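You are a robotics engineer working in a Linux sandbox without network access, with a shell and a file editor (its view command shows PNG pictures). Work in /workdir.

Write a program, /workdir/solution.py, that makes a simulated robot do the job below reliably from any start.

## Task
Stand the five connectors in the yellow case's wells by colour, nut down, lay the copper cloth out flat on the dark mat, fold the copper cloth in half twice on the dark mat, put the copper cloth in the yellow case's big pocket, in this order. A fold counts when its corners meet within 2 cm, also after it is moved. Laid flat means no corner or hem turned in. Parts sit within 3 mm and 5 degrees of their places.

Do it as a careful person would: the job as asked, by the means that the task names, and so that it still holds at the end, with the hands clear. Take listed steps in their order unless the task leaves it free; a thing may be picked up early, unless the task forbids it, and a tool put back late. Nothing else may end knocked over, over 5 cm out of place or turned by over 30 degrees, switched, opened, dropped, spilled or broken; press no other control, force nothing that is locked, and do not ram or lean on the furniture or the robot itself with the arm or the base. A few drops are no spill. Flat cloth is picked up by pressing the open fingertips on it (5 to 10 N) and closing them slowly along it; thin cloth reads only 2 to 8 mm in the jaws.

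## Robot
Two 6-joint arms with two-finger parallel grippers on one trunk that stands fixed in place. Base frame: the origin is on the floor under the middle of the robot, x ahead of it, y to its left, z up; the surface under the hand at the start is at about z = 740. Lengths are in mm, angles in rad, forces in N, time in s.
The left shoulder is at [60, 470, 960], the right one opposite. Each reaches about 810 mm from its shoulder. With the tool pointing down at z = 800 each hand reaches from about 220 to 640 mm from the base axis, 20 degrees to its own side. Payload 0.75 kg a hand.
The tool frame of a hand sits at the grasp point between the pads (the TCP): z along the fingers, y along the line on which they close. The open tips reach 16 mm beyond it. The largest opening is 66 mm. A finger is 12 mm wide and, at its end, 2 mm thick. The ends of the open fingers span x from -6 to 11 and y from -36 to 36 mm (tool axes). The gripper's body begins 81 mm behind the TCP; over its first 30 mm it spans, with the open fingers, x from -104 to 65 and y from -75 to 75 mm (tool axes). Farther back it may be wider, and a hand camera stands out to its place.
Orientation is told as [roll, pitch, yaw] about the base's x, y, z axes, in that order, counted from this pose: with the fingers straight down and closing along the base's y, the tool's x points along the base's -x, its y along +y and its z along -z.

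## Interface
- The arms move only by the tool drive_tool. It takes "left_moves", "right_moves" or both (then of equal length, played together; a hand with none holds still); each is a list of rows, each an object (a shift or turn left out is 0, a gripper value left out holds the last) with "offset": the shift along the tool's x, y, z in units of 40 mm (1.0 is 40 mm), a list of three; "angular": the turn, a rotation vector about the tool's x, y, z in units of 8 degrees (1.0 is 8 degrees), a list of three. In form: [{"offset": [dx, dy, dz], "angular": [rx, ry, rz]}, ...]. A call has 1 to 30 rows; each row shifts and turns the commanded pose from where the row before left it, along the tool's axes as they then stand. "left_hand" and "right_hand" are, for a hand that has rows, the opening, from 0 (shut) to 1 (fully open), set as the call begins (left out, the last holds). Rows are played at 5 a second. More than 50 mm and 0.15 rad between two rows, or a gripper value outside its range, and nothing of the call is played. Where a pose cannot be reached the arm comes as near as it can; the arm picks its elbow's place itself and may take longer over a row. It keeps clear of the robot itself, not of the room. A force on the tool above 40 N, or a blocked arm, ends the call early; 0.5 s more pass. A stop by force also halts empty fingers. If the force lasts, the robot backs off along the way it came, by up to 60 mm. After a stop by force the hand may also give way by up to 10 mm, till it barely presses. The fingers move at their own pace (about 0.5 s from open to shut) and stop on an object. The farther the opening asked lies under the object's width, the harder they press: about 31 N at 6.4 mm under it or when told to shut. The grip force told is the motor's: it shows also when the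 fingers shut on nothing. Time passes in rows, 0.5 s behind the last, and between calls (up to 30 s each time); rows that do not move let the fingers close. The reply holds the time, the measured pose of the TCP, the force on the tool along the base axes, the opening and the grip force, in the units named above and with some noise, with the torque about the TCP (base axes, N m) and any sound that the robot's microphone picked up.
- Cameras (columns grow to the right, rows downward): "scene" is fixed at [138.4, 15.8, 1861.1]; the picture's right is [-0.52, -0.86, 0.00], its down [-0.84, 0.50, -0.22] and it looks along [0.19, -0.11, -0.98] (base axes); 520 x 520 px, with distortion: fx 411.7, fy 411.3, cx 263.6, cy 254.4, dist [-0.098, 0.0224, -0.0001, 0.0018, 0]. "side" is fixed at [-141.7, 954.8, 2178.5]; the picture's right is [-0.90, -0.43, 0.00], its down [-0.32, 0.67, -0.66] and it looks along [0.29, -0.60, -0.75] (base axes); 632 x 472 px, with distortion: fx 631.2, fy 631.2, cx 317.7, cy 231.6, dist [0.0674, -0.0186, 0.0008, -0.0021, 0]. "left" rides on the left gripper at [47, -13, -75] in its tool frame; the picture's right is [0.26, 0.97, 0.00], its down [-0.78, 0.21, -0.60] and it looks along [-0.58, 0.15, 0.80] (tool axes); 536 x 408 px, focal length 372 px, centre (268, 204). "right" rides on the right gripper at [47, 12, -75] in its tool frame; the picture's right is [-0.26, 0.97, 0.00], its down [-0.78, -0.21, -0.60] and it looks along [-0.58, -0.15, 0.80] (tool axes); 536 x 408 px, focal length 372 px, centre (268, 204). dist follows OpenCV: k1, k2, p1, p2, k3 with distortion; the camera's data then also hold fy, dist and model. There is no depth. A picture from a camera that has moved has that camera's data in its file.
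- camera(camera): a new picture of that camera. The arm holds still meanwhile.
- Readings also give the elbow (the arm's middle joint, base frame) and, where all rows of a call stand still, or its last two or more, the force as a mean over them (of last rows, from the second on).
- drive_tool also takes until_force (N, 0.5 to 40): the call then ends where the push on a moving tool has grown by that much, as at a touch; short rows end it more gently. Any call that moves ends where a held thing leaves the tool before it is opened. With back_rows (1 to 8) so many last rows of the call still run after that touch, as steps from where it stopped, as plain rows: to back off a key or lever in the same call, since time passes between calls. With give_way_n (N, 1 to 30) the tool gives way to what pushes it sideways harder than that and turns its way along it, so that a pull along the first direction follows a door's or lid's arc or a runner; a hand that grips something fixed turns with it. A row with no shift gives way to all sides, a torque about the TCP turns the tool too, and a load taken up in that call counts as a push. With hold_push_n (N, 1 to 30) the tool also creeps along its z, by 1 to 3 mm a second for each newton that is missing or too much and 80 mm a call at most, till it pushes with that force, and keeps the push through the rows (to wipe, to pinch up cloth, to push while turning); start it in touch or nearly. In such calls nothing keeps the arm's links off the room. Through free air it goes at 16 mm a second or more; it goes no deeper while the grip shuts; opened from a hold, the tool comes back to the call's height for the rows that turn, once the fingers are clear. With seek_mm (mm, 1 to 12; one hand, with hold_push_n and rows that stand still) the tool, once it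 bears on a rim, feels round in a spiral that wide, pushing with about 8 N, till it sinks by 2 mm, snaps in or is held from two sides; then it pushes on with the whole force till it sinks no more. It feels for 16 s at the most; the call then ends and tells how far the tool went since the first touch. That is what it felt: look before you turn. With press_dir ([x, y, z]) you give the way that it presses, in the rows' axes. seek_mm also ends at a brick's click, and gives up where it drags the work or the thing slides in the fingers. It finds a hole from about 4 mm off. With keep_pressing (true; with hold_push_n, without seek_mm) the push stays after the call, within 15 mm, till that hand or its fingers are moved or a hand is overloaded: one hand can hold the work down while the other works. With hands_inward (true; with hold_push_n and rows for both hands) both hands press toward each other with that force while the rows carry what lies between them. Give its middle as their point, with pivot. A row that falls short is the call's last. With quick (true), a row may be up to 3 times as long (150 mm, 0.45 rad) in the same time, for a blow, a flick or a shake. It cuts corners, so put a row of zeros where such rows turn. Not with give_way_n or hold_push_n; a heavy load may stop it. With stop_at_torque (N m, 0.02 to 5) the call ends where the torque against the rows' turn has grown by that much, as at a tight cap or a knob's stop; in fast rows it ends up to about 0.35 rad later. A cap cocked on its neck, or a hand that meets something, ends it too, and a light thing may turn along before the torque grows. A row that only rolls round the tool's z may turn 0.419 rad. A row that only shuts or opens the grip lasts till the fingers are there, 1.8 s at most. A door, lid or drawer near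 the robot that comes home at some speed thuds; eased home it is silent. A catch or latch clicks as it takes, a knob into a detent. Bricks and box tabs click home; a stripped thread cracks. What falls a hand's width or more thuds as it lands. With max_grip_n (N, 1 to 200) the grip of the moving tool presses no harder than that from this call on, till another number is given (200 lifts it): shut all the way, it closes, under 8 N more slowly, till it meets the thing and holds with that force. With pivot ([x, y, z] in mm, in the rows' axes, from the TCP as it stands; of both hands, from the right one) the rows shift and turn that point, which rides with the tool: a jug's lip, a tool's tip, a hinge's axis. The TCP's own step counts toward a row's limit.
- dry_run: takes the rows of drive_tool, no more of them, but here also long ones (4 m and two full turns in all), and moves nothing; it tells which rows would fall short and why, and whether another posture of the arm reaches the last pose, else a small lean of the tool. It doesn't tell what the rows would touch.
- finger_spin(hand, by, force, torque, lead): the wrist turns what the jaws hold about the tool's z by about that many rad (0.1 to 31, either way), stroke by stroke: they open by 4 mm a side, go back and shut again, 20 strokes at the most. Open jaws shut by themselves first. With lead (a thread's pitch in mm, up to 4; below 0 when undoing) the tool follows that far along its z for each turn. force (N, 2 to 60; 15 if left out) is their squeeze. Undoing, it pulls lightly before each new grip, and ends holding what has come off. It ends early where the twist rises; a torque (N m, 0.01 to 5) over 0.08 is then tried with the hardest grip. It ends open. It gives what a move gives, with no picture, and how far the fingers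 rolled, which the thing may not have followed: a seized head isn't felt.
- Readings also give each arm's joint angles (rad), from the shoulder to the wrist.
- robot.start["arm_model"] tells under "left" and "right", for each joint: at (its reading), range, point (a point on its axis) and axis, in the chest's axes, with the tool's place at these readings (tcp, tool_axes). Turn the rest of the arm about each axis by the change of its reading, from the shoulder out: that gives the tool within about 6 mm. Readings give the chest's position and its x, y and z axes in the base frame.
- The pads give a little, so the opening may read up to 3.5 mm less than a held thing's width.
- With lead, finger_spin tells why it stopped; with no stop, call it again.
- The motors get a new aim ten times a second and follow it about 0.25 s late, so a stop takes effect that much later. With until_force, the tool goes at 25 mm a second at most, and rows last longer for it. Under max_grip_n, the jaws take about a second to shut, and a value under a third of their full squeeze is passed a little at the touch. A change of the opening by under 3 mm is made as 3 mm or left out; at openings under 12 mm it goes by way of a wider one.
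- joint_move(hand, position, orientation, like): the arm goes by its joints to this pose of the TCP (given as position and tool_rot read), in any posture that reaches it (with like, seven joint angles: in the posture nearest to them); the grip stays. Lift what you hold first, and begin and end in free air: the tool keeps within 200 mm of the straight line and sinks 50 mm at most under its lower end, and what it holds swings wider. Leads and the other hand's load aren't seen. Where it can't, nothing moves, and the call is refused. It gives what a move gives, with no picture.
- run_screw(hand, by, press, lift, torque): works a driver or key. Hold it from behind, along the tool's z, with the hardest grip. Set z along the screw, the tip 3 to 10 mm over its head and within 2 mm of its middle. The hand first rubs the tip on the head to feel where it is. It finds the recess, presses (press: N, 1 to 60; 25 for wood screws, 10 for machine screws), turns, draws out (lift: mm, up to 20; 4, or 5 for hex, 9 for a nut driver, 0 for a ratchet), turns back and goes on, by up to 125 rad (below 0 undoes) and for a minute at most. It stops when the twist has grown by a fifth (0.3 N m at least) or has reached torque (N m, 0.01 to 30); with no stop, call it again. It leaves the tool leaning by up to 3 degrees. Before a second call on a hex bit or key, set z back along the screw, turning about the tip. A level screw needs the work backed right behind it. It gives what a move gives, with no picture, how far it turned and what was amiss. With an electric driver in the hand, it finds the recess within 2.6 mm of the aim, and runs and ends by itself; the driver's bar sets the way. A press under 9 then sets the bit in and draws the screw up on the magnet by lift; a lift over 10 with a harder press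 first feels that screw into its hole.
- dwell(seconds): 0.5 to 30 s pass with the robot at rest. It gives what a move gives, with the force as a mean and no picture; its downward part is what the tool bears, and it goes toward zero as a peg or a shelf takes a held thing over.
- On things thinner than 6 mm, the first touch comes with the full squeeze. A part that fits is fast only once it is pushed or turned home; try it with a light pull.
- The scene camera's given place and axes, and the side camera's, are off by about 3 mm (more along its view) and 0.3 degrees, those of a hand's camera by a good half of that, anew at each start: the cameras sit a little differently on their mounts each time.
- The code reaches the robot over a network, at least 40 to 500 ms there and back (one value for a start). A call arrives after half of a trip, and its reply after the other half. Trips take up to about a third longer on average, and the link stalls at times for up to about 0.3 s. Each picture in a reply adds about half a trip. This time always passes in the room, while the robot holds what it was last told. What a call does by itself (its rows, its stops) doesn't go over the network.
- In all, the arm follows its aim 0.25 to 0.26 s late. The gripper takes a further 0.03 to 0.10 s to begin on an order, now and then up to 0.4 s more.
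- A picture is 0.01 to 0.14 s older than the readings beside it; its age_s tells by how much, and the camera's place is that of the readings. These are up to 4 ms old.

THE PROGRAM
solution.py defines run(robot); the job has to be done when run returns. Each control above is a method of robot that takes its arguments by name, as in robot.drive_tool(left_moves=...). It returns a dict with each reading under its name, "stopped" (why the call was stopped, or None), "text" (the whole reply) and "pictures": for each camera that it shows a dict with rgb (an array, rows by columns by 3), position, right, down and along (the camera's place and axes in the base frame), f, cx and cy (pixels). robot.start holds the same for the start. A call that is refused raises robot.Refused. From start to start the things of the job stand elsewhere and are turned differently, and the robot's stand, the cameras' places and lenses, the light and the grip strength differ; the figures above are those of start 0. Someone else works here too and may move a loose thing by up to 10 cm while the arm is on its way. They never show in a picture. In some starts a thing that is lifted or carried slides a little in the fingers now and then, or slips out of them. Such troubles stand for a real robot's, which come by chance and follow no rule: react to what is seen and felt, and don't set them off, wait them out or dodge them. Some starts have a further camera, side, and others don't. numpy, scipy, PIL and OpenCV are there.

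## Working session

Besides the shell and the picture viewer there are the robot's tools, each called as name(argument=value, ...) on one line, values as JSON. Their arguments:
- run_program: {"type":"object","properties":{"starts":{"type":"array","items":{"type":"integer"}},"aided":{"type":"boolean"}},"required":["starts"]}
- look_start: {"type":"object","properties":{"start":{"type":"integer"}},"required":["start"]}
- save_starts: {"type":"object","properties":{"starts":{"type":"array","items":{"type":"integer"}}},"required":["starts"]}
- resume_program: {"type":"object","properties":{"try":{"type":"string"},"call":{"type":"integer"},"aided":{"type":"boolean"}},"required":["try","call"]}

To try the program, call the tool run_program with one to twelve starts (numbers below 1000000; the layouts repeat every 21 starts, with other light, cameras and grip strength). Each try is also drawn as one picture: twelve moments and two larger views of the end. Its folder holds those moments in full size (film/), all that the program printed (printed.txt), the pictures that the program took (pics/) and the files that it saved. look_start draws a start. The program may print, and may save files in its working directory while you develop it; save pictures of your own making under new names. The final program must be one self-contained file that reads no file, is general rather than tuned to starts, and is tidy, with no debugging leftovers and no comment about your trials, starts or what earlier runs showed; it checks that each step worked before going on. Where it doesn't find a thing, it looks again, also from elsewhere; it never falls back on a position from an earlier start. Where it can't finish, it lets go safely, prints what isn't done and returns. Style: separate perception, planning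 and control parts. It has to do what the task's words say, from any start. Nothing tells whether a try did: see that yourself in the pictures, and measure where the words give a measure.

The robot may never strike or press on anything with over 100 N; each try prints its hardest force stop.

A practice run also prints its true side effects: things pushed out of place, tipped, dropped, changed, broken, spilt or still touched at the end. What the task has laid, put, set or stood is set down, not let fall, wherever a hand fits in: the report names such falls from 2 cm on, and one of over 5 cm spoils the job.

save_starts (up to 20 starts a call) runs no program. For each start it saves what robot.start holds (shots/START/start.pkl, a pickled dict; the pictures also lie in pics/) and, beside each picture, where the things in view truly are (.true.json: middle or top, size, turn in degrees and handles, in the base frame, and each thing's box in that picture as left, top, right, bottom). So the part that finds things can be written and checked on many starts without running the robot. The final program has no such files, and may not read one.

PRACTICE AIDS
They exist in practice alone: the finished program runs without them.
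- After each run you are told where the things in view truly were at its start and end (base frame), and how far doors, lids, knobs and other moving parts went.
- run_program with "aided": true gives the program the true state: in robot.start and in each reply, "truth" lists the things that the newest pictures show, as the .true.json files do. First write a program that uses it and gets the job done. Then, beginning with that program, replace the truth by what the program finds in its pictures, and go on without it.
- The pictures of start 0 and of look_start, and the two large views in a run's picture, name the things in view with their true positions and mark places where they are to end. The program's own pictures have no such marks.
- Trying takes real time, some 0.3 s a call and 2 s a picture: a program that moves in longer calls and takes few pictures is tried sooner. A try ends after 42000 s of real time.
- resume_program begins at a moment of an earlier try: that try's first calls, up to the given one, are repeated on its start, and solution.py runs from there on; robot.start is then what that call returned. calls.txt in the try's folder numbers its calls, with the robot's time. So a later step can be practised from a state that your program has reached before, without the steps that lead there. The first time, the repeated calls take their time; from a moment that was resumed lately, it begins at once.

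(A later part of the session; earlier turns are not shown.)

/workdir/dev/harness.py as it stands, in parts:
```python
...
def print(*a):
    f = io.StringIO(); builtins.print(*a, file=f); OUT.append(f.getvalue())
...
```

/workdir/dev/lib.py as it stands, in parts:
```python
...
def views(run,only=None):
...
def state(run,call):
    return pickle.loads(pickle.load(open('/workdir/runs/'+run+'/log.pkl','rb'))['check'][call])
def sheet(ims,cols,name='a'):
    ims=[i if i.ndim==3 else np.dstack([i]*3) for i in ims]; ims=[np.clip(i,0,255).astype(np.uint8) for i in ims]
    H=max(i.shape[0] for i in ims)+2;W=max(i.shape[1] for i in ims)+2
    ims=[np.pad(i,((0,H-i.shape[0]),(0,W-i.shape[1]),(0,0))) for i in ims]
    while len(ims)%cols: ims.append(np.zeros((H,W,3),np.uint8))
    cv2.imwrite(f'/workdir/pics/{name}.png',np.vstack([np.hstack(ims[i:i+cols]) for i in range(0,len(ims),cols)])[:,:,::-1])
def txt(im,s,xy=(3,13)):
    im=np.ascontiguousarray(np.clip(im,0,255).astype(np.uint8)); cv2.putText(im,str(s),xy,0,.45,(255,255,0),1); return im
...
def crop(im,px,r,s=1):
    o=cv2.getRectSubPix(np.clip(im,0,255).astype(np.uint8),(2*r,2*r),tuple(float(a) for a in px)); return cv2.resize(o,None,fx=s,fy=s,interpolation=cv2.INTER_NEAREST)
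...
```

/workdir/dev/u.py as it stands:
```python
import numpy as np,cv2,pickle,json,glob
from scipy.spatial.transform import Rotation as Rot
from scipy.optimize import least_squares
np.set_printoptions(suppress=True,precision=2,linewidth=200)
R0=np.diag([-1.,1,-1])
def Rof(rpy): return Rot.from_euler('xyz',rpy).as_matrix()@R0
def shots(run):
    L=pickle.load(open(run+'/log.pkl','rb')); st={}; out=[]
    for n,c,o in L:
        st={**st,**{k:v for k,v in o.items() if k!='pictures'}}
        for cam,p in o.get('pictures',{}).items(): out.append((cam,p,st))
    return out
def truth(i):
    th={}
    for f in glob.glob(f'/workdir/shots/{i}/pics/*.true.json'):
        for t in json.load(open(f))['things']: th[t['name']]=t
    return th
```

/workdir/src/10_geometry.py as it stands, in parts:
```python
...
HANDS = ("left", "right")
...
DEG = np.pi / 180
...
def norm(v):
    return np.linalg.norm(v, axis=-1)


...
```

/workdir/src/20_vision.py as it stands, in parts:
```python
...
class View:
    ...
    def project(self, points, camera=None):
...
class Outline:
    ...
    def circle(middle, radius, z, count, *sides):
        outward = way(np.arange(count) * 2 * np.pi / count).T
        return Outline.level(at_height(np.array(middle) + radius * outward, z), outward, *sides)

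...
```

run_program(starts=[108,109,110,111,112,113,114,115,116,117,118,119], aided=true)

```text
start 108: the program ran to its end; ended at 670 s after 344 calls; force stops 0; side effects: shield cloth is still touched; picture: runs/062_start108/film.png
truly, at the start (base frame, mm): red attenuator middle [417.0, -635.0, 768.0], turned -1.0 degrees; orange attenuator middle [291.0, -512.0, 768.0], turned -87.0 degrees; blue attenuator middle [295.0, -447.0, 768.0], turned 178.0 degrees; white finned load middle [381.0, -588.0, 769.0], turned -72.0 degrees; green stub aerial middle [304.0, -318.0, 780.0], turned 170.0 degrees; copper cloth middle [471.0, 295.0, 761.0], its own corners [[546.0, 360.0, 749.0], [462.0, 302.0, 741.0], [380.0, 217.0, 741.0], [530.0, 288.0, 752.0]], 17% lying open; dark mat top [480.0, -80.0, 742.0], turned -90.0 degrees; yellow case's big pocket top [515.0, -425.0, 744.0], turned -90.0 degrees; yellow case middle [485.0, -425.0, 757.0], turned -90.0 degrees
truly, at the end (base frame, mm): red attenuator middle [417.0, -635.0, 768.0], turned -1.0 degrees; orange attenuator middle [291.0, -512.0, 768.0], turned -87.0 degrees; blue attenuator middle [295.0, -447.0, 768.0], turned 178.0 degrees; white finned load middle [381.0, -588.0, 769.0], turned -72.0 degrees; green stub aerial middle [304.0, -318.0, 780.0], turned 170.0 degrees; copper cloth middle [375.0, 313.0, 757.0], its own corners [[413.0, 201.0, 745.0], [323.0, 391.0, 742.0], [330.0, 284.0, 753.0], [312.0, 191.0, 755.0]], 26% lying open; dark mat top [480.0, -80.0, 742.0], turned -90.0 degrees; yellow case's big pocket top [515.0, -425.0, 744.0], turned -90.0 degrees
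r7/0.62: 17 O D 45 S 48 L 95 A L 100 B 100 F1 50 (13) F2 28 (144) G 17 O D 25 TIME t670

start 109: the program ran to its end; ended at 642 s after 388 calls; force stops 0; side effects: none; picture: runs/062_start109/film.png
truly, at the start (base frame, mm): red attenuator middle [281.0, -480.0, 768.0], turned -136.0 degrees; orange attenuator middle [445.0, -532.0, 768.0], turned -56.0 degrees; blue attenuator middle [289.0, -280.0, 768.0], turned -80.0 degrees; white finned load middle [378.0, -529.0, 769.0], turned -111.0 degrees; green stub aerial middle [286.0, -369.0, 780.0], turned -108.0 degrees; copper cloth middle [451.0, 274.0, 759.0], its own corners [[503.0, 358.0, 750.0], [448.0, 287.0, 741.0], [364.0, 184.0, 741.0], [534.0, 336.0, 741.0]], 24% lying open; dark mat top [480.0, -30.0, 742.0], turned -90.0 degrees; yellow case's big pocket top [515.0, -375.0, 744.0], turned -90.0 degrees; yellow case middle [485.0, -375.0, 757.0], turned -90.0 degrees
truly, at the end (base frame, mm): red attenuator middle [281.0, -480.0, 768.0], turned -136.0 degrees; orange attenuator middle [445.0, -532.0, 768.0], turned -56.0 degrees; blue attenuator middle [289.0, -280.0, 768.0], turned -80.0 degrees; white finned load middle [378.0, -529.0, 769.0], turned -111.0 degrees; green stub aerial middle [286.0, -369.0, 780.0], turned -108.0 degrees; copper cloth middle [448.0, -38.0, 767.0], its own corners [[374.0, -52.0, 743.0], [429.0, -61.0, 749.0], [427.0, -25.0, 743.0], [422.0, 3.0, 743.0]], 20% lying open; dark mat top [480.0, -30.0, 742.0], turned -90.0 degrees; yellow case's big pocket top [515.0, -375.0, 744.0], turned -90.0 degrees; yellow case middle [485.0, -375.0, 757.0], turned -90.0 degrees; leaflet middle [829.0, -73.0, 873.0], turned -101.0 degrees
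r15/0.62: 24 O D 40 S 46 L 99 A L 96 A L 99 B 100 F1 49 (28) F2 26 (27) FQ g4 26 (32) e30 Dt 27 (24) e24 Dt 27 (29) e42 G ! 20 TIME t641

start 110: the program ran to its end; ended at 503 s after 257 calls; force stops 0; side effects: none; picture: runs/062_start110/film.png
truly, at the start (base frame, mm): red attenuator middle [241.0, -361.0, 768.0], turned -16.0 degrees; orange attenuator middle [259.0, -409.0, 768.0], turned -100.0 degrees; blue attenuator middle [241.0, -274.0, 768.0], turned -85.0 degrees; white finned load middle [241.0, -494.0, 769.0], turned 85.0 degrees; green stub aerial middle [238.0, -315.0, 780.0], turned -85.0 degrees; copper cloth middle [439.0, 307.0, 761.0], its own corners [[519.0, 359.0, 741.0], [435.0, 322.0, 741.0], [352.0, 230.0, 741.0], [489.0, 298.0, 741.0]], 19% lying open; dark mat top [430.0, -30.0, 742.0], turned -90.0 degrees; yellow case's big pocket top [465.0, -375.0, 744.0], turned -90.0 degrees; yellow case middle [435.0, -375.0, 757.0], turned -90.0 degrees; leaflet middle [751.0, -135.0, 873.0], turned -89.0 degrees
truly, at the end (base frame, mm): red attenuator middle [241.0, -361.0, 768.0], turned -16.0 degrees; orange attenuator middle [259.0, -409.0, 768.0], turned -100.0 degrees; blue attenuator middle [241.0, -274.0, 768.0], turned -85.0 degrees; white finned load middle [241.0, -494.0, 769.0], turned 85.0 degrees; green stub aerial middle [238.0, -315.0, 780.0], turned -85.0 degrees; copper cloth middle [461.0, -390.0, 747.0], its own corners [[389.0, -312.0, 745.0], [388.0, -308.0, 747.0], [388.0, -307.0, 748.0], [388.0, -311.0, 750.0]], 26% lying open; dark mat top [430.0, -30.0, 742.0], turned -90.0 degrees; yellow case's big pocket top [465.0, -376.0, 744.0], turned -90.0 degrees; yellow case middle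 [435.0, -376.0, 757.0], turned -90.0 degrees; leaflet middle [751.0, -135.0, 873.0], turned -89.0 degrees
r7/0.85: 19 O D 39 S 49 L 99 F1 50 (6) F2 26 (13) FQ g4 27 (12) e15 Dt 26 (9) e4 W g7 26 (6) e4 END1 t502| t502

start 111: the program ran to its end; ended at 649 s after 386 calls; force stops 1, the hardest at 107 N; side effects: shield cloth is still touched; picture: runs/062_start111/film.png
truly, at the start (base frame, mm): red attenuator middle [363.0, -630.0, 768.0], turned 31.0 degrees; orange attenuator middle [332.0, -526.0, 768.0], turned -166.0 degrees; blue attenuator middle [253.0, -270.0, 768.0], turned -111.0 degrees; white finned load middle [235.0, -417.0, 769.0], turned 37.0 degrees; green stub aerial middle [257.0, -331.0, 780.0], turned -91.0 degrees; copper cloth middle [365.0, 285.0, 761.0], its own corners [[471.0, 327.0, 760.0], [373.0, 289.0, 741.0], [246.0, 245.0, 741.0], [435.0, 310.0, 766.0]], 21% lying open; dark mat top [430.0, -30.0, 742.0], turned -90.0 degrees; yellow case's big pocket top [465.0, -375.0, 744.0], turned -90.0 degrees; yellow case middle [435.0, -375.0, 757.0], turned -90.0 degrees
truly, at the end (base frame, mm): red attenuator middle [363.0, -630.0, 768.0], turned 31.0 degrees; orange attenuator middle [332.0, -526.0, 768.0], turned -166.0 degrees; blue attenuator middle [253.0, -270.0, 768.0], turned -111.0 degrees; white finned load middle [235.0, -417.0, 769.0], turned 37.0 degrees; green stub aerial middle [257.0, -331.0, 780.0], turned -91.0 degrees; copper cloth middle [350.0, 236.0, 744.0], its own corners [[357.0, 415.0, 741.0], [464.0, 108.0, 745.0], [484.0, 123.0, 746.0], [349.0, 396.0, 757.0]], 49% lying open; dark mat top [430.0, -30.0, 742.0], turned -90.0 degrees; yellow case's big pocket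 top [465.0, -375.0, 744.0], turned -90.0 degrees
r15/0.62: 21 O D 43 D 44 S 62 L 98 B 100 A L 99 F1 52 (5) F2 27 (15) FQ g9 27 (29) e29 Dt 28 (41) e20 Dt 27 (58) e17 G ! 28 O D 48 TIME t649

start 112: the program ran to its end; ended at 659 s after 371 calls; force stops 0; side effects: none; picture: runs/062_start112/film.png
truly, at the start (base frame, mm): red attenuator middle [284.0, -481.0, 768.0], turned 99.0 degrees; orange attenuator middle [291.0, -554.0, 768.0], turned 72.0 degrees; blue attenuator middle [291.0, -317.0, 768.0], turned 33.0 degrees; white finned load middle [342.0, -613.0, 769.0], turned 69.0 degrees; green stub aerial middle [286.0, -374.0, 780.0], turned -111.0 degrees; copper cloth middle [446.0, 298.0, 762.0], its own corners [[521.0, 363.0, 744.0], [442.0, 302.0, 741.0], [377.0, 201.0, 741.0], [519.0, 336.0, 742.0]], 19% lying open; dark mat top [480.0, -80.0, 742.0], turned -90.0 degrees; yellow case's big pocket top [515.0, -425.0, 744.0], turned -90.0 degrees; yellow case middle [485.0, -425.0, 757.0], turned -90.0 degrees
truly, at the end (base frame, mm): red attenuator middle [284.0, -481.0, 768.0], turned 99.0 degrees; orange attenuator middle [291.0, -554.0, 768.0], turned 72.0 degrees; blue attenuator middle [291.0, -317.0, 768.0], turned 33.0 degrees; white finned load middle [342.0, -613.0, 769.0], turned 69.0 degrees; green stub aerial middle [286.0, -374.0, 780.0], turned -111.0 degrees; copper cloth middle [446.0, -159.0, 746.0], its own corners [[353.0, -97.0, 743.0], [376.0, -85.0, 747.0], [373.0, -83.0, 745.0], [360.0, -95.0, 753.0]], 27% lying open; dark mat top [480.0, -80.0, 742.0], turned -90.0 degrees; yellow case's big pocket top [515.0, -425.0, 744.0], turned -90.0 degrees; yellow case middle [485.0, -425.0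, 757.0], turned -90.0 degrees
r15/0.85: 19 O D 28 D ! 19 O D 33 D 59 S 54 L 98 B 100 A L 98 F1 50 (6) F2 27 (28) FQ g4 27 (26) e26 TIME t658

start 113: the program ran to its end; ended at 656 s after 386 calls; force stops 1, the hardest at 95 N; side effects: shield cloth is still touched; picture: runs/062_start113/film.png
truly, at the start (base frame, mm): red attenuator middle [316.0, -553.0, 768.0], turned 145.0 degrees; orange attenuator middle [228.0, -382.0, 768.0], turned -102.0 degrees; blue attenuator middle [251.0, -270.0, 768.0], turned -72.0 degrees; white finned load middle [248.0, -507.0, 769.0], turned -63.0 degrees; green stub aerial middle [252.0, -315.0, 780.0], turned -121.0 degrees; copper cloth middle [384.0, 288.0, 761.0], its own corners [[430.0, 375.0, 753.0], [382.0, 299.0, 741.0], [318.0, 186.0, 741.0], [440.0, 307.0, 748.0]], 20% lying open; dark mat top [430.0, -30.0, 742.0], turned -90.0 degrees; yellow case's big pocket top [465.0, -375.0, 744.0], turned -90.0 degrees; yellow case middle [435.0, -375.0, 757.0], turned -90.0 degrees
truly, at the end (base frame, mm): red attenuator middle [316.0, -553.0, 768.0], turned 145.0 degrees; orange attenuator middle [228.0, -382.0, 768.0], turned -102.0 degrees; blue attenuator middle [251.0, -270.0, 768.0], turned -72.0 degrees; white finned load middle [248.0, -507.0, 769.0], turned -63.0 degrees; green stub aerial middle [252.0, -315.0, 780.0], turned -121.0 degrees; copper cloth middle [406.0, -24.0, 748.0], its own corners [[486.0, -137.0, 756.0], [274.0, -155.0, 765.0], [262.0, 131.0, 750.0], [556.0, 92.0, 749.0]], 77% lying open; dark mat top [430.0, -30.0, 742.0], turned -90.0 degrees; yellow case's big pocket top [465.0, -375.0, 744.0], turned -90.0 degrees; yellow case middle [435.0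, -375.0, 757.0], turned -90.0 degrees; leaflet middle [770.0, -148.0, 873.0], turned -103.0 degrees
r7/0.85: 20 O D 31 S 38 L 84 A L 100 F1 51 (26) F2 27 (33) FQ g7 26 (25) e17 Dt 27 (35) e11 Dt 27 (45) e24 G ! 27 O D 47 D 44 S 44 L 79 A TIME t655

start 114: the program ran to its end; ended at 687 s after 425 calls; force stops 1, the hardest at 126 N; side effects: shield cloth is still touched; picture: runs/062_start114/film.png
truly, at the start (base frame, mm): red attenuator middle [290.0, -597.0, 768.0], turned -3.0 degrees; orange attenuator middle [230.0, -367.0, 768.0], turned 110.0 degrees; blue attenuator middle [242.0, -275.0, 768.0], turned -104.0 degrees; white finned load middle [339.0, -549.0, 769.0], turned -81.0 degrees; green stub aerial middle [232.0, -323.0, 780.0], turned -105.0 degrees; copper cloth middle [467.0, 310.0, 759.0], its own corners [[514.0, 401.0, 744.0], [465.0, 325.0, 741.0], [407.0, 205.0, 741.0], [538.0, 373.0, 741.0]], 23% lying open; dark mat top [430.0, -30.0, 742.0], turned -90.0 degrees; yellow case's big pocket top [465.0, -375.0, 744.0], turned -90.0 degrees; yellow case middle [435.0, -375.0, 757.0], turned -90.0 degrees
truly, at the end (base frame, mm): red attenuator middle [290.0, -597.0, 768.0], turned -3.0 degrees; orange attenuator middle [230.0, -367.0, 768.0], turned 110.0 degrees; blue attenuator middle [242.0, -275.0, 768.0], turned -104.0 degrees; white finned load middle [339.0, -549.0, 769.0], turned -81.0 degrees; green stub aerial middle [232.0, -323.0, 780.0], turned -105.0 degrees; copper cloth middle [450.0, 24.0, 751.0], its own corners [[549.0, 228.0, 742.0], [347.0, 24.0, 758.0], [526.0, -149.0, 765.0], [348.0, 15.0, 760.0]], 40% lying open; dark mat top [430.0, -30.0, 742.0], turned -90.0 degrees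; yellow case's big pocket top [465.0, -375.0, 744.0], turned -90.0 degrees; leaflet middle [789.0, -180.0, 873.0], turned -82.0 degrees; yellow case middle [435.0, -375.0, 757.0], turned -90.0 degrees
r15/0.85: 23 O D 40 S 43 L 99 B 100 A L 100 F1 50 (25) F2 25 (23) FQ g2 26 (37) e38 Dt 26 (27) e29 Dt 27 (39) e23 G ! 27 O D 34 D 47 S 42 TIME t687

start 115: the program ran to its end; ended at 662 s after 326 calls; force stops 0; side effects: none; picture: runs/062_start115/film.png
truly, at the start (base frame, mm): red attenuator middle [260.0, -393.0, 768.0], turned -94.0 degrees; orange attenuator middle [312.0, -530.0, 768.0], turned 177.0 degrees; blue attenuator middle [239.0, -267.0, 768.0], turned -89.0 degrees; white finned load middle [295.0, -594.0, 769.0], turned 68.0 degrees; green stub aerial middle [258.0, -348.0, 780.0], turned -85.0 degrees; copper cloth middle [457.0, 287.0, 759.0], its own corners [[514.0, 366.0, 754.0], [463.0, 298.0, 741.0], [391.0, 175.0, 743.0], [511.0, 325.0, 747.0]], 21% lying open; dark mat top [430.0, -30.0, 742.0], turned -90.0 degrees; yellow case's big pocket top [465.0, -375.0, 744.0], turned -90.0 degrees; yellow case middle [435.0, -375.0, 757.0], turned -90.0 degrees
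truly, at the end (base frame, mm): red attenuator middle [260.0, -393.0, 768.0], turned -94.0 degrees; orange attenuator middle [312.0, -530.0, 768.0], turned 177.0 degrees; blue attenuator middle [239.0, -267.0, 768.0], turned -89.0 degrees; white finned load middle [295.0, -594.0, 769.0], turned 68.0 degrees; green stub aerial middle [258.0, -348.0, 780.0], turned -85.0 degrees; copper cloth middle [417.0, -136.0, 748.0], its own corners [[333.0, -62.0, 747.0], [333.0, -69.0, 743.0], [342.0, -68.0, 759.0], [336.0, -77.0, 746.0]], 25% lying open; dark mat top [430.0, -30.0, 742.0], turned -90.0 degrees; yellow case's big pocket top [465.0, -375.0, 744.0], turned -90.0 degrees; yellow case middle [435.0, -375.0, 757.0], turned -90.0 degrees
r15/0.85: 21 O D ! 24 O D 35 S 48 L 94 B 93 A L 99 B 100 F1 50 (14) F2 25 (24) FQ g5 25 (18) e15 TIME t661

start 116: the program ran to its end; ended at 686 s after 424 calls; force stops 0; side effects: shield cloth is still touched; picture: runs/062_start116/film.png
truly, at the start (base frame, mm): red attenuator middle [337.0, -535.0, 768.0], turned -47.0 degrees; orange attenuator middle [242.0, -434.0, 768.0], turned 10.0 degrees; blue attenuator middle [241.0, -276.0, 768.0], turned -82.0 degrees; white finned load middle [252.0, -501.0, 769.0], turned -94.0 degrees; green stub aerial middle [251.0, -336.0, 780.0], turned -102.0 degrees; copper cloth middle [482.0, 247.0, 759.0], its own corners [[527.0, 341.0, 746.0], [482.0, 265.0, 741.0], [417.0, 141.0, 743.0], [543.0, 295.0, 741.0]], 22% lying open; dark mat top [430.0, -30.0, 742.0], turned -90.0 degrees; yellow case's big pocket top [465.0, -375.0, 744.0], turned -90.0 degrees; yellow case middle [435.0, -375.0, 757.0], turned -90.0 degrees
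truly, at the end (base frame, mm): red attenuator middle [337.0, -535.0, 768.0], turned -47.0 degrees; orange attenuator middle [242.0, -434.0, 768.0], turned 10.0 degrees; blue attenuator middle [241.0, -276.0, 768.0], turned -82.0 degrees; white finned load middle [252.0, -501.0, 769.0], turned -94.0 degrees; green stub aerial middle [251.0, -336.0, 780.0], turned -102.0 degrees; copper cloth middle [371.0, 173.0, 753.0], its own corners [[345.0, 385.0, 796.0], [275.0, 111.0, 757.0], [363.0, 6.0, 757.0], [355.0, 102.0, 744.0]], 38% lying open; dark mat top [430.0, -30.0, 742.0], turned -90.0 degrees; yellow case's big pocket top [465.0, -375.0, 744.0], turned -90.0 degrees; yellow case middle [435.0, -375.0, 757.0], turned -90.0 degrees; leaflet middle [787.0, -1.0, 873.0], turned -86.0 degrees
r15/0.85: 22 O D 45 S 44 L 97 F1 50 (16) F2 t 27 (19) FQ g4 27 (19) e23 Dt 26 (18) e10 W g4 27 (20) e10 END1 t456| G 19 O D 45 D 33 D 39 TIME t686

start 117: the program ran to its end; ended at 655 s after 366 calls; force stops 0; side effects: shield cloth is still touched; picture: runs/062_start117/film.png
truly, at the start (base frame, mm): red attenuator middle [469.0, -588.0, 768.0], turned -82.0 degrees; orange attenuator middle [304.0, -462.0, 768.0], turned -126.0 degrees; blue attenuator middle [280.0, -304.0, 768.0], turned -98.0 degrees; white finned load middle [301.0, -533.0, 769.0], turned 56.0 degrees; green stub aerial middle [291.0, -406.0, 780.0], turned -31.0 degrees; copper cloth middle [393.0, 267.0, 758.0], its own corners [[489.0, 307.0, 744.0], [394.0, 281.0, 741.0], [291.0, 200.0, 741.0], [454.0, 246.0, 741.0]], 21% lying open; dark mat top [480.0, -30.0, 742.0], turned -90.0 degrees; yellow case's big pocket top [515.0, -375.0, 744.0], turned -90.0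 degrees; yellow case middle [485.0, -375.0, 757.0], turned -90.0 degrees
truly, at the end (base frame, mm): red attenuator middle [469.0, -588.0, 768.0], turned -82.0 degrees; orange attenuator middle [304.0, -462.0, 768.0], turned -126.0 degrees; blue attenuator middle [280.0, -304.0, 768.0], turned -98.0 degrees; white finned load middle [301.0, -533.0, 769.0], turned 56.0 degrees; green stub aerial middle [291.0, -406.0, 780.0], turned -31.0 degrees; copper cloth middle [436.0, -8.0, 743.0], its own corners [[570.0, 134.0, 743.0], [278.0, 145.0, 743.0], [278.0, -169.0, 743.0], [575.0, -141.0, 768.0]], 98% lying open; dark mat top [480.0, -30.0, 742.0], turned -90.0 degrees; yellow case's big pocket top [515.0, -375.0, 744.0], turned -90.0 degrees; leaflet middle [848.0, -120.0, 873.0], turned -90.0 degrees; yellow case middle [485.0, -375.0, 757.0], turned -90.0 degrees
r15/0.62: 21 O D 38 D 48 D 42 S 43 L 77 A L 78 A L 100 B 99 A L 97 A L 99 B 100 A TIME t654

start 118: the program ran to its end; ended at 506 s after 289 calls; force stops 0; side effects: none; picture: runs/062_start118/film.png
truly, at the start (base frame, mm): red attenuator middle [382.0, -639.0, 768.0], turned 45.0 degrees; orange attenuator middle [238.0, -474.0, 768.0], turned -114.0 degrees; blue attenuator middle [256.0, -267.0, 768.0], turned -92.0 degrees; white finned load middle [406.0, -537.0, 769.0], turned 21.0 degrees; green stub aerial middle [242.0, -375.0, 780.0], turned -101.0 degrees; copper cloth middle [429.0, 324.0, 758.0], its own corners [[467.0, 413.0, 741.0], [422.0, 339.0, 741.0], [369.0, 225.0, 741.0], [512.0, 363.0, 742.0]], 22% lying open; dark mat top [430.0, -30.0, 742.0], turned -90.0 degrees; yellow case's big pocket top [465.0, -375.0, 744.0], turned -90.0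 degrees; yellow case middle [435.0, -375.0, 757.0], turned -90.0 degrees
truly, at the end (base frame, mm): red attenuator middle [382.0, -639.0, 768.0], turned 45.0 degrees; orange attenuator middle [238.0, -474.0, 768.0], turned -114.0 degrees; blue attenuator middle [256.0, -267.0, 768.0], turned -92.0 degrees; white finned load middle [406.0, -537.0, 769.0], turned 21.0 degrees; green stub aerial middle [242.0, -375.0, 780.0], turned -101.0 degrees; copper cloth middle [461.0, -396.0, 747.0], its own corners [[383.0, -317.0, 748.0], [384.0, -320.0, 746.0], [387.0, -320.0, 751.0], [390.0, -317.0, 752.0]], 27% lying open; dark mat top [430.0, -30.0, 742.0], turned -90.0 degrees; yellow case's big pocket top [465.0, -376.0, 744.0], turned -90.0 degrees; yellow case middle [435.0, -376.0, 757.0], turned -90.0 degrees; leaflet middle [782.0, -165.0, 873.0], turned -97.0 degrees
r7/0.85: 22 O D 31 S 44 L 96 A L 100 F1 50 (16) F2 26 (17) FQ g5 26 (14) e7 W g4 27 (9) e4 END1 t505| t505

start 119: the program ran to its end; ended at 683 s after 380 calls; force stops 1, the hardest at 41 N; side effects: shield cloth is still touched; picture: runs/062_start119/film.png
truly, at the start (base frame, mm): red attenuator middle [244.0, -377.0, 768.0], turned -74.0 degrees; orange attenuator middle [247.0, -592.0, 768.0], turned -97.0 degrees; blue attenuator middle [243.0, -326.0, 768.0], turned -105.0 degrees; white finned load middle [352.0, -582.0, 769.0], turned -120.0 degrees; green stub aerial middle [245.0, -510.0, 780.0], turned 135.0 degrees; copper cloth middle [427.0, 291.0, 763.0], its own corners [[503.0, 345.0, 752.0], [426.0, 291.0, 741.0], [346.0, 193.0, 741.0], [490.0, 332.0, 756.0]], 19% lying open; dark mat top [430.0, -80.0, 742.0], turned -90.0 degrees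; yellow case's big pocket top [465.0, -425.0, 744.0], turned -90.0 degrees; yellow case middle [435.0, -425.0, 757.0], turned -90.0 degrees; leaflet middle [760.0, -242.0, 873.0], turned -89.0 degrees
truly, at the end (base frame, mm): red attenuator middle [244.0, -377.0, 768.0], turned -74.0 degrees; orange attenuator middle [247.0, -592.0, 768.0], turned -97.0 degrees; blue attenuator middle [243.0, -326.0, 768.0], turned -105.0 degrees; white finned load middle [352.0, -582.0, 769.0], turned -120.0 degrees; green stub aerial middle [245.0, -510.0, 780.0], turned 135.0 degrees; copper cloth middle [345.0, 243.0, 744.0], its own corners [[253.0, 396.0, 741.0], [270.0, 401.0, 741.0], [293.0, 84.0, 743.0], [284.0, 109.0, 743.0]], 49% lying open; dark mat top [430.0, -80.0, 742.0], turned -90.0 degrees; yellow case's big pocket top [465.0, -425.0, 744.0], turned -90.0 degrees; yellow case middle [435.0, -425.0, 757.0], turned -90.0 degrees
r15/0.62: 19 O D 44 S 43 L 98 B 98 A L 98 B 99 F1 51 (18) F2 26 (21) FQ g2 27 (21) e23 Dt 26 (33) e8 G ! 26 O D 32 D 41 TIME t682
```

```bash
cd /workdir/runs; for s in 111 113 114 119; do echo == $s; grep -v text: 062_start$s/log.txt | grep -B7 -A3 'stopped:' | cut -c1-230; done
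```

```text
== 111
   [318] touch 8 l miss[1,0,-3] at[352,-49] yaw -61 lean 2
   [321] slid l [361,-31] miss [0,0,-3] [0,2,-4]
[324] SHAPE 0.273/0.27 true [[334,-5,748],[324,-48,746],[335,-18,743],[344,6,743]]
      frame [[328,-182],[492,-167],[497,-8],[329,4]] [165,160,168,186] ['Tip([342,-170],-140,f18)', 'Tip([339,-4],142,f13)']
      MEET 58 
   [326] STACK 16.8 offset [6,4] top [335,-5] [11,30,-3] [20,54,-3] [10,43,2] bottom [324,-48,746] 3d 58
[326] FETCH t=554 
  [329] stopped: stopped in row 9 (right hand): the force on the tool passed its limit at 107 N (the readings are from after the stop); the commanded pose is now the measured one
   [329] SETBACK the way is blocked
[332] SHAPE 0.276/0.28 true [[338,-16,750],[324,-48,746],[335,-18,743],[341,3,743]]
[332] OPEN_OUT t=570 
== 113
   [264] touch 8 l miss[1,0,-2] at[359,-61] yaw -61 lean 5
   [266] slid l [356,-49] miss [0,0,-2] [-2,-2,-3]
[269] SHAPE 0.276/0.27 true [[331,-28,743],[347,-59,743],[328,-23,761],[338,-25,751]]
      frame [[331,-190],[498,-178],[494,-13],[327,-14]] [168,166,167,176] ['Tip([335,-22],137,f11)', 'Tip([339,-183],-137,f11)']
      MEET 45 
   [271] STACK 24.0 offset [10,5] top [327,-29] [-16,31,0] [-9,34,8] [-19,36,18] bottom [347,-59,743] 3d 45
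[271] FETCH t=457 
  [274] stopped: stopped in row 9 (right hand): the force on the tool passed its limit at 95 N (the readings are from after the stop); the commanded pose is now the measured one
   [274] SETBACK the way is blocked
[277] SHAPE 0.270/0.27 true [[332,-28,743],[347,-59,743],[329,-32,756],[337,-28,753]]
[277] OPEN_OUT t=474 
== 114
   [314] touch 8 l miss[0,-2,-2] at[358,-62] yaw -61 lean 5
   [317] slid l [366,-34] miss [0,0,-2] [-1,1,-2]
[320] SHAPE 0.275/0.27 true [[355,0,743],[344,-26,744],[348,-3,758],[356,11,743]]
      frame [[328,-172],[496,-164],[514,-11],[348,19]] [168,154,169,192] ['Tip([348,-165],-158,f20)', 'Tip([358,10],139,f13)', 'Tip([491,-157],-56,f8)']
      MEET 39 
   [322] STACK 22.8 offset [7,21] top [348,-9] [11,26,-1] [12,37,-1] [4,23,14] bottom [344,-26,744] 3d 39
[322] FETCH t=522 
  [325] stopped: stopped in row 9 (right hand): the force on the tool passed its limit at 126 N (the readings are from after the stop); the commanded pose is now the measured one
   [325] SETBACK the way is blocked
[328] SHAPE 0.274/0.27 true [[354,0,743],[344,-26,744],[351,-12,760],[356,11,743]]
[328] OPEN_OUT t=539 
== 119
   [303] touch 8 l miss[0,0,-1] at[345,-97] yaw -63 lean 14
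   [306] slid l [351,-73] miss [0,0,-1] [-3,0,-1]
[309] SHAPE 0.272/0.26 true [[332,-49,743],[325,-77,743],[327,-54,748],[333,-46,752]]
      frame [[327,-224],[489,-213],[491,-47],[326,-43]] [163,166,165,180] ['Tip([339,-213],-138,f16)', 'Tip([332,-50],134,f8)']
      MEET 33 
   [311] STACK 7.6 offset [4,6] top [327,-52] [7,28,0] [8,31,9] [2,23,5] bottom [325,-77,743] 3d 33
[311] FETCH t=559 
  [315] stopped: stopped in row 4 (right hand): the force on the tool passed its limit at 41 N (the readings are from after the stop) (hand on the other arm); the commanded pose is now the measured one
   [315] SETBACK the way is blocked
[318] SHAPE 0.272/0.26 true [[332,-49,743],[325,-77,743],[327,-54,748],[333,-46,752]]
[318] OPEN_OUT t=577 
```

```bash
cd /workdir/dev; python3 t65.py 062; cd ../runs; for s in 108 109 110 111 112 113 114 115 116 117 118 119; do echo == $s; grep -h -E 'BLUNT|^\[[0-9]+\] (SMOOTH|LAY_AGAIN|HALVE|FETCH)' 062_start$s/log.txt | sed -E 's/ +\[[0-9]+\] BLUNT/ B/; s/\[[0-9]+,-?[0-9]+\] short/s/; s/sides//; s/ t=.*/@/' | tr -d '\n' | tr '@' '\n'; done
```

```text
062 108 flat sides [322 318 313 306] z[ 9  6  0 18] off  3  3 [2.9, 2.4] L-20  -7 -3 R-17   5  1| L -1 -10  8 R  1   4 12| [164,321,167,328]
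062 109 flat sides [317 314 323 322] z[0 9 0 9] off  0  6 [2.1, 2.0] L-24   0  2 R -3 -10 -8| L  0   1 11 R-23 -15 -7| [166,322,167,332]
== 108
[108] LAY_AGAIN
 B 6.1 s 10 z 0  [314,318] B 0.3 s 5 z 6  [314,318] B 7.6 s 13 z 18  [298,314] B 9.9 s 13 z 9  [298,314][176] SMOOTH
 B 6.6 s 10 z 0  [314,318] B 0.5 s 5 z 6  [318,322] B 7.9 s 14 z 18  [306,314] B 3.2 s 2 z 9  [306,322][200] HALVE
[287] FETCH
== 109
[140] LAY_AGAIN
[168] LAY_AGAIN
 B 2.7 s 7 z 0  [313,314] B 6.9 s 16 z 9  [313,315] B 9.5 s 14 z 10  [314,314] B 1.0 s -1 z 0  [314,315][203] SMOOTH
 B 3.1 s 6 z 0  [314,323] B 5.8 s 18 z 9  [314,317] B 1.3 s 3 z 9  [322,323] B 1.0 s -1 z 0  [317,322][227] HALVE
[367] FETCH
== 110
 B 1.6 s -1 z 4  [314,324] B 0.4 s 8 z 10  [314,317] B 1.1 s 2 z 3  [320,324] B 1.5 s 8 z 3  [317,320][117] HALVE
== 111
 B 0.0 s 4 z 2  [319,320] B 0.5 s 7 z 8  [320,322] B 10.9 s 8 z 0  [299,319] B 4.7 s 7 z 5  [299,322][140] SMOOTH
 B 0.5 s 3 z 2  [314,323] B 1.0 s 7 z 9  [322,323] B 14.1 s 17 z 0  [297,314] B 4.7 s 6 z 5  [297,322][164] LAY_AGAIN
 B 2.6 s 11 z 10  [314,316] B 0.4 s 7 z 8  [314,326] B 0.6 s -1 z 1  [316,322] B 0.4 s 1 z 0  [322,326][199] HALVE
[326] FETCH
== 112
 B 9.3 s 19 z 12  [309,309] B 0.6 s 6 z 6  [309,313] B 0.1 s 1 z 3  [305,309] B 14.1 s 16 z 0  [305,313][198] SMOOTH
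 B 0.8 s 8 z 12  [313,315] B 0.5 s 5 z 6  [311,315] B 1.0 s 4 z 4  [309,313] B 13.8 s 18 z 0  [309,311][237] LAY_AGAIN
 B 0.7 s 4 z 0  [315,316] B 2.6 s 14 z 11  [316,320] B 4.5 s -0 z 0  [313,315] B 0.3 s 1 z 0  [313,320][272] HALVE
== 113
[107] LAY_AGAIN
 B 8.9 s 11 z 0  [316,318] B 0.8 s 3 z 1  [308,316] B 2.5 s 7 z 12  [310,318] B 8.4 s 18 z 16  [308,310][142] HALVE
[271] FETCH
[369] LAY_AGAIN
== 114
 B 5.3 s 6 z 0  [309,320] B 0.5 s 7 z 13  [309,316] B 10.5 s 9 z 0  [312,320] B 0.4 s 7 z 10  [312,316][135] SMOOTH
 B 6.2 s 5 z 0  [313,313] B 0.4 s 9 z 14  [313,320] B 14.3 s 16 z 0  [310,313] B 1.0 s 5 z 7  [310,320][159] LAY_AGAIN
 B 1.9 s 12 z 11  [316,317] B 1.5 s 3 z 0  [317,320] B 2.2 s 6 z 11  [314,316] B 3.4 s 4 z 0  [314,320][194] HALVE
[322] FETCH
== 115
 B 1.2 s 3 z 0  [308,315] B 2.9 s 3 z 1  [308,313] B 12.3 s 21 z 0  [296,315] B 4.6 s 7 z 0  [296,313][137] SMOOTH
[169] LAY_AGAIN
 B 2.2 s 17 z 19  [307,309] B 0.6 s 6 z 4  [307,308] B 2.4 s 9 z 12  [306,309] B 11.8 s 21 z 13  [306,308][205] SMOOTH
 B 2.5 s 17 z 19  [307,309] B 0.5 s 6 z 4  [307,321] B 2.5 s 9 z 12  [309,316] B 0.5 s 8 z 11  [316,321][229] HALVE
== 116
 B 1.6 s 4 z 1  [306,319] B 6.9 s 17 z 11  [306,309] B 7.1 s 13 z 10  [304,319] B 2.7 s 4 z 9  [304,309][115] HALVE
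[277] FETCH
== 117
[155] LAY_AGAIN
[199] LAY_AGAIN
 B 4.2 s 3 z 0  [307,312] B 8.3 s 25 z 13  [304,307] B 14.3 s 16 z 9  [312,313] B 0.6 s 4 z 0  [304,313][236] SMOOTH
 B 4.4 s 2 z 0  [306,317] B 9.2 s 28 z 13  [306,306] B 10.9 s 7 z 0  [317,317] B 0.4 s 3 z 0  [306,317][260] LAY_AGAIN
[289] LAY_AGAIN
 B 6.6 s 1 z 0  [308,312] B 6.9 s 25 z 21  [308,309] B 13.6 s 16 z 10  [312,312] B 0.9 s 4 z 0  [309,312][325] SMOOTH
 B 6.9 s 0 z 0  [308,315] B 7.8 s 26 z 21  [308,309] B 11.5 s 6 z 0  [314,315] B 0.5 s 5 z 0  [309,314][349] LAY_AGAIN
== 118
[127] LAY_AGAIN
 B 5.5 s 7 z 0  [319,324] B 0.5 s -1 z 0  [319,321] B 0.8 s 8 z 1  [311,324] B 6.3 s 16 z 4  [311,321][162] HALVE
== 119
 B 1.0 s 7 z 2  [307,314] B 8.6 s 9 z 0  [307,319] B 14.8 s 16 z 4  [302,314] B 1.2 s 4 z 4  [302,319][117] SMOOTH
 B 1.3 s 3 z 1  [306,313] B 5.5 s 12 z 0  [313,321] B 20.5 s 17 z 0  [301,306] B 1.7 s 5 z 1  [301,321][141] LAY_AGAIN
 B 6.4 s 15 z 5  [313,315] B 0.7 s 5 z 0  [310,315] B 0.7 s -1 z 3  [305,313] B 13.8 s 25 z 13  [305,310][176] SMOOTH
 B 5.4 s 15 z 5  [313,316] B 0.6 s 4 z 0  [316,320] B 0.3 s -1 z 4  [313,318] B 5.9 s 12 z 16  [318,320][200] HALVE
[311] FETCHTraceback (most recent call last):
  File "/workdir/dev/t65.py", line 7, in <module>
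    if ' SHAPE ' in l: last=l; fr=L[i+1]
                                  ~^^^^^
IndexError: list index out of range
```

```bash
cd /workdir/dev; sed -i "s/last=l; fr=L\[i+1\]/last=l; fr=(L+[''])[i+1]/" t65.py; python3 t65.py 062; python3 - <<'E'
from lib import *
for s,c in ((111,329),(113,274),(114,325),(119,315)):
    for k in (c-1,c):
        rd=state('062_start%d'%s,k)['rig']['readings']
        print(s,k,*[(h[0],np.round(rd[h+'_position']),np.round(np.array(rd[h+'_tool_rot'])/DEG),np.round(rd[h+'_wrist_force'])) for h in HANDS])
E
grep -h -A1 'stopped:' ../runs/062_start11[134]/log.txt | grep text: | cut -c1-400
```

```text
062 108 flat sides [322 318 313 306] z[ 9  6  0 18] off  3  3 [2.9, 2.4] L-20  -7 -3 R-17   5  1| L -1 -10  8 R  1   4 12| [164,321,167,328]
062 109 flat sides [317 314 323 322] z[0 9 0 9] off  0  6 [2.1, 2.0] L-24   0  2 R -3 -10 -8| L  0   1 11 R-23 -15 -7| [166,322,167,332]
062 110 flat sides [317 314 324 320] z[ 3 10  4  3] off  0  0 [2.2, 2.2] L-17  -3 -3 R-28 -10 -2| L -2  -3  3 R -5  -2  3| [172,320,166,329]
062 111 flat sides [326 314 316 322] z[ 0  8 10  1] off  6  1 [2.0, 2.0] L-17   6 -3 R-18  -3  2| L -4   0  3 R -2   0  1| [163,326,166,328]
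062 112 flat sides [320 316 315 313] z[ 0 11  0  0] off  5  7 [8.7, 2.2] L -3  -1  5 R-15  -6 -4| L -2  -2  0 R -4  -1  4| [166,324,160,330]
062 113 flat sides [307 316 317 310] z[16  1  0 12] off  0 -2 [2.6, 2.0] L-21   6 -5 R-23  16 14| L-15  15  5 R 11  16 18| [164,325,168,332]
062 114 flat sides [320 317 316 314] z[ 0  0 11 11] off  2  1 [2.2, 1.9] L-27  -1  0 R -8   3  0| L -4  -3 24 R -2   2  0| [167,326,169,328]
062 115 flat sides [321 306 309 316] z[11  4 19 12] off  0 -2 [2.2, 1.9] L-27   7-10 R-20   1 -1| L -5  -1 11 R -3   3 13| [167,324,169,330]
062 116 flat sides [309 305 319 304] z[ 9 11  1 10] off -2  3 [2.2, 2.1] L-24 -18  7 R-16 -19 -8| L -3 -12 10 R-10 -11  5| [169,321,167,331]
062 118 flat sides [320 319 324 311] z[4 0 0 1] off -6 -8 [2.2, 2.2] L -9   5 -1 R -2  11  5| L -3   1  2 R  2  13  9| [169,326,171,330]
062 119 flat sides [319 316 313 318] z[16  0  5  4] off  3  0 [2.0, 2.0] L -6   8 -5 R-13   6  4| L-14  11 -1 R  2   6 17| [167,318,171,331]
111 328 ('l', array([298.,  68., 788.]), array([  1.,   6., -44.]), array([  3.,   5., -30.])) ('r', array([424., -80., 820.]), array([ 1., -5., 49.]), array([-4., -6., 33.]))
111 329 ('l', array([294.,  57., 788.]), array([  0.,   6., -46.]), array([0., 0., 2.])) ('r', array([ 416., -101.,  761.]), array([-1.,  2., 50.]), array([ 0., -1.,  4.]))
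113 273 ('l', array([296.,  58., 786.]), array([  4.,   8., -46.]), array([  2.,   3., -31.])) ('r', array([425., -98., 820.]), array([ 3., -3., 45.]), array([-3., -5., 34.]))
113 274 ('l', array([291.,  45., 790.]), array([  3.,   6., -48.]), array([-1.,  0.,  0.])) ('r', array([ 413., -119.,  763.]), array([ 1.,  3., 45.]), array([-0.,  0.,  3.]))
114 324 ('l', array([317.,  78., 788.]), array([  3.,   4., -54.]), array([  1.,   3., -31.])) ('r', array([434., -75., 824.]), array([ 2., -3., 44.]), array([-3., -4., 34.]))
114 325 ('l', array([313.,  66., 790.]), array([  3.,   3., -55.]), array([-1., -0.,  1.])) ('r', array([425., -97., 764.]), array([-0.,  4., 44.]), array([ 2., -1.,  4.]))
119 314 ('l', array([288.,  19., 764.]), array([  5.,   7., -41.]), array([  3.,   1., -34.])) ('r', array([ 410., -132.,  794.]), array([ 3., -1., 42.]), array([ 0., -4., 36.]))
119 315 ('l', array([286.,  19., 762.]), array([  5.,   7., -41.]), array([ 1., -2.,  3.])) ('r', array([ 411., -133.,  790.]), array([ 3., -1., 42.]), array([1., 1., 2.]))
  [329] text: ['stops so far: 1, the hardest at 107 N', 'stopped in row 9 (right hand): the force on the tool passed its limit at 107 N (the readings are from after the stop); the commanded pose is now the measured one']
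  [274] text: ['stops so far: 1, the hardest at 95 N', 'stopped in row 9 (right hand): the force on the tool passed its limit at 95 N (the readings are from after the stop); the commanded pose is now the measured one']
  [325] text: ['stops so far: 1, the hardest at 126 N', 'stopped in row 9 (right hand): the force on the tool passed its limit at 126 N (the readings are from after the stop); the commanded pose is now the measured one']
```

```bash
cd /workdir/runs; for s in 109 110 111 112 113 114 115 116 118 119; do echo == $s; grep -v text: 062_start$s/log.txt | awk '/SQUARE_UP/{p=1} /FETCH/{p=0} p' | grep -E 'FOLDGRIP|STACK|slid|frame|STOW' | sed -E 's/frame \[\[.*\]\] (\[[0-9,]*\]).*/\1/' | cut -c1-150; done
```

```text
== 109
   [323] slid r [448,-63] miss [-1,-2,0] [2,-2,0]
   [326] FOLDGRIP run 15 tilt 0.62 held [450,-84] [22,-9,-5] [15,13,0] [21,4,11] bottom [349,56,749] 3d 24
      [160,164,181,167]
   [337] STACK 30.2 offset [-21,21] top [400,-71] [22,-9,-4] [22,6,9] [27,-10,15] bottom [374,-48,749] 3d 32
   [347] slid l [401,-68] miss [0,0,-1] [5,3,0]
      [165,167,173,178]
   [352] STACK 23.7 offset [-10,4] top [392,-43] [15,-3,-1] [10,20,5] [12,10,15] bottom [374,-48,746] 3d 24
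   [362] slid l [403,-58] miss [0,0,-1] [4,3,-1]
      [166,169,172,176]
   [367] STACK 42.1 offset [-15,-14] top [390,-27] [9,7,0] [3,28,7] [5,19,16] bottom [374,-48,744] 3d 29
== 110
   [202] slid r [405,-81] miss [0,-1,0] [0,4,1]
   [205] FOLDGRIP run 7 tilt 0.85 held [405,-87] [4,7,1] [9,9,2] [9,6,5] bottom [316,65,743] 3d 13
      [165,168,170,171]
   [216] STACK 15.4 offset [-10,-6] top [343,-50] [3,7,1] [8,9,2] [8,6,5] bottom [335,-56,743] 3d 12
   [226] slid l [357,-74] miss [0,0,-2] [1,0,-2]
      [171,169,162,171]
   [231] STACK 4.2 offset [3,-1] top [326,-52] [-4,6,2] [-4,7,4] [-5,4,5] bottom [335,-56,743] 3d 9
[231] STOW t=450 
   [243] slid r [423,-194] miss [-1,0,3] [1,-2,-1]
   [246] FOLDGRIP run 7 tilt 0.62 held [424,-206] [-3,6,2] [-3,6,3] [-3,1,5] bottom [335,-56,743] 3d 7
      [154,157,150,155]
   [257] STACK 3.5 offset [2,2] top [384,-313] [-1,4,2] [-1,5,3] [-1,1,5] bottom [389,-312,745] 3d 6
== 111
   [282] slid r [390,-65] miss [-2,-2,-1] [2,-2,-1]
   [285] FOLDGRIP run 15 tilt 0.62 held [390,-86] [4,10,1] [2,15,0] [3,10,7] bottom [311,59,743] 3d 15
      [158,165,172,181]
   [296] STACK 29.2 offset [8,28] top [319,-62] [3,11,0] [2,14,0] [-7,-13,6] bottom [324,-48,743] 3d 29
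   [306] slid l [352,-50] miss [0,0,-2] [-1,1,-3]
      [163,162,169,188]
   [311] STACK 20.0 offset [9,17] top [328,-26] [11,27,-2] [12,39,-2] [2,22,4] bottom [324,-48,745] 3d 41
   [321] slid l [361,-31] miss [0,0,-3] [0,2,-4]
      [165,160,168,186]
   [326] STACK 16.8 offset [6,4] top [335,-5] [11,30,-3] [20,54,-3] [10,43,2] bottom [324,-48,746] 3d 58
== 112
   [357] slid r [421,-69] miss [-1,-2,0] [-1,7,0]
   [360] FOLDGRIP run 15 tilt 0.85 held [421,-84] [8,4,10] [21,16,2] [24,14,4] bottom [326,61,743] 3d 28
      [155,165,185,167]
   [371] STACK 25.8 offset [-12,-5] top [376,-87] [7,2,10] [20,14,2] [23,12,4] bottom [353,-97,743] 3d 26
== 113
   [229] slid r [392,-82] miss [1,0,-1] [-1,4,0]
   [232] FOLDGRIP run 7 tilt 0.85 held [396,-89] [-12,30,0] [2,18,9] [-13,27,15] bottom [328,41,743] 3d 34
      [161,167,166,169]
   [243] STACK 16.7 offset [-4,16] top [339,-54] [-14,20,0] [0,7,12] [-14,11,17] bottom [347,-59,743] 3d 25
   [252] slid l [358,-56] miss [0,0,-2] [-1,0,-2]
      [166,164,163,169]
   [257] STACK 11.4 offset [-2,11] top [335,-38] [-15,31,0] [-4,23,9] [-16,26,18] bottom [347,-59,743] 3d 35
   [266] slid l [356,-49] miss [0,0,-2] [-2,-2,-3]
      [168,166,167,176]
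   [271] STACK 24.0 offset [10,5] top [327,-29] [-16,31,0] [-9,34,8] [-19,36,18] bottom [347,-59,743] 3d 45
== 114
   [277] slid r [395,-68] miss [0,0,0] [1,0,1]
   [280] FOLDGRIP run 15 tilt 0.85 held [399,-83] [2,4,1] [-3,0,1] [11,5,18] bottom [330,70,743] 3d 23
      [165,155,166,182]
   [291] STACK 37.6 offset [2,35] top [339,-59] [2,4,1] [-1,-1,1] [-5,-30,13] bottom [343,-26,743] 3d 37
   [302] slid l [364,-50] miss [0,0,-2] [-4,-2,-2]
      [169,148,171,185]
   [307] STACK 28.9 offset [8,26] top [336,-36] [3,16,0] [1,15,0] [-7,-3,16] bottom [344,-26,743] 3d 27
   [317] slid l [366,-34] miss [0,0,-2] [-1,1,-2]
      [168,154,169,192]
   [322] STACK 22.8 offset [7,21] top [348,-9] [11,26,-1] [12,37,-1] [4,23,14] bottom [344,-26,744] 3d 39
== 115
   [312] slid r [395,-66] miss [0,-1,0] [-1,1,-1]
   [315] FOLDGRIP run 15 tilt 0.85 held [396,-81] [1,8,1] [5,-1,3] [13,8,15] bottom [317,58,743] 3d 21
      [170,148,168,171]
   [326] STACK 14.7 offset [-13,6] top [340,-71] [0,7,4] [3,-8,3] [9,1,16] bottom [333,-69,743] 3d 18
== 116
   [220] slid r [403,-69] miss [0,0,0] [1,0,2]
   [223] FOLDGRIP run 15 tilt 0.85 held [404,-84] [-4,-4,9] [3,4,7] [8,-9,15] bottom [318,73,744] 3d 19
      [166,168,173,164]
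   [234] STACK 23.1 offset [-18,-1] top [347,-61] [-4,-4,9] [4,4,7] [8,-9,15] bottom [333,-53,744] 3d 19
   [244] slid l [353,-80] miss [0,0,-2] [3,3,-3]
      [168,169,164,165]
   [249] STACK 9.5 offset [-6,7] top [327,-61] [-11,-3,3] [-13,2,6] [-10,-8,13] bottom [333,-53,743] 3d 18
[249] STOW t=411 
   [261] slid r [418,-176] miss [-3,-2,-1] [2,0,-1]
   [264] FOLDGRIP run 15 tilt 0.62 held [421,-197] [-11,-3,3] [-13,2,6] [-8,-12,13] bottom [333,-53,743] 3d 19
      [156,161,153,157]
   [275] STACK 10.2 offset [-7,7] top [394,-326] [-5,1,6] [-7,2,8] [-4,-12,15] bottom [394,-316,745] 3d 20
== 118
   [248] slid r [395,-75] miss [1,-1,0] [-1,-1,0]
   [251] FOLDGRIP run 7 tilt 0.85 held [397,-82] [2,10,0] [9,10,5] [5,4,6] bottom [316,64,743] 3d 14
      [161,168,171,173]
   [262] STACK 7.3 offset [-3,6] top [329,-54] [1,9,0] [8,10,5] [4,4,5] bottom [330,-58,744] 3d 14
[262] STOW t=457 
   [275] slid r [420,-188] miss [-2,0,2] [3,-1,0]
   [278] FOLDGRIP run 7 tilt 0.62 held [421,-201] [1,6,1] [8,7,5] [4,0,5] bottom [330,-57,744] 3d 12
      [150,156,157,158]
   [289] STACK 4.1 offset [-3,3] top [382,-320] [-1,3,2] [6,3,6] [3,0,5] bottom [384,-320,746] 3d 9
== 119
   [282] slid r [392,-67] miss [-1,-1,0] [1,0,0]
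   [285] FOLDGRIP run 15 tilt 0.62 held [393,-87] [3,21,0] [4,16,11] [-2,14,9] bottom [303,49,743] 3d 21
      [160,169,168,190]
   [296] STACK 23.1 offset [7,21] top [322,-75] [4,21,0] [6,15,12] [-4,3,7] bottom [325,-77,743] 3d 21
   [306] slid l [351,-73] miss [0,0,-1] [-3,0,-1]
      [163,166,165,180]
   [311] STACK 7.6 offset [4,6] top [327,-52] [7,28,0] [8,31,9] [2,23,5] bottom [325,-77,743] 3d 33
```

```bash
cd /workdir/dev; cat > t68.py <<'E'
from lib import *
import re
ims=[]
for run in sorted(glob.glob('/workdir/runs/%s_*'%sys.argv[1])):
    L=[l for l in open(run+'/log.txt') if 'BLUNT' in l]; name=run.split('/')[-1]
    for k,l in enumerate(L):
        if k>=int(sys.argv[3]): break
        n,b,x,y=re.findall(r'\[(\d+)\] BLUNT ([-\d.]+) \[(-?\d+),(-?\d+)\]',l)[0]; n=int(n)-(k%2==0); b=float(b); xy=np.array([float(x),float(y)])
        if b<float(sys.argv[2]): continue
        v=views(name,lambda d:d['call']==n)[0]; t=[t for t in v.info['truth'] if t['name']=='copper cloth'][0]; c=np.array(t['own_corners'],float); c=c[norm(c[:,:2]-xy).argmin()]
        px=v.project(c); im=crop(v.rgb*(150/np.percentile(v.rgb[...,0],90)),np.rint(px)+(0,20),70,1); im=cv2.resize(im,None,fx=1.5,fy=1.5,interpolation=cv2.INTER_CUBIC); cv2.circle(im,(105,75),2,(0,255,255),-1)
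        ims.append(txt(im,'%s %d %s b%.0f z%d'%(name[9:],k//4,['FL','FR','NL','NR'][k%4],b,c[2]-743)))
print(len(ims)); sheet(ims[:36],6)
E
python3 t68.py 062 5 4
```

```text
21
```

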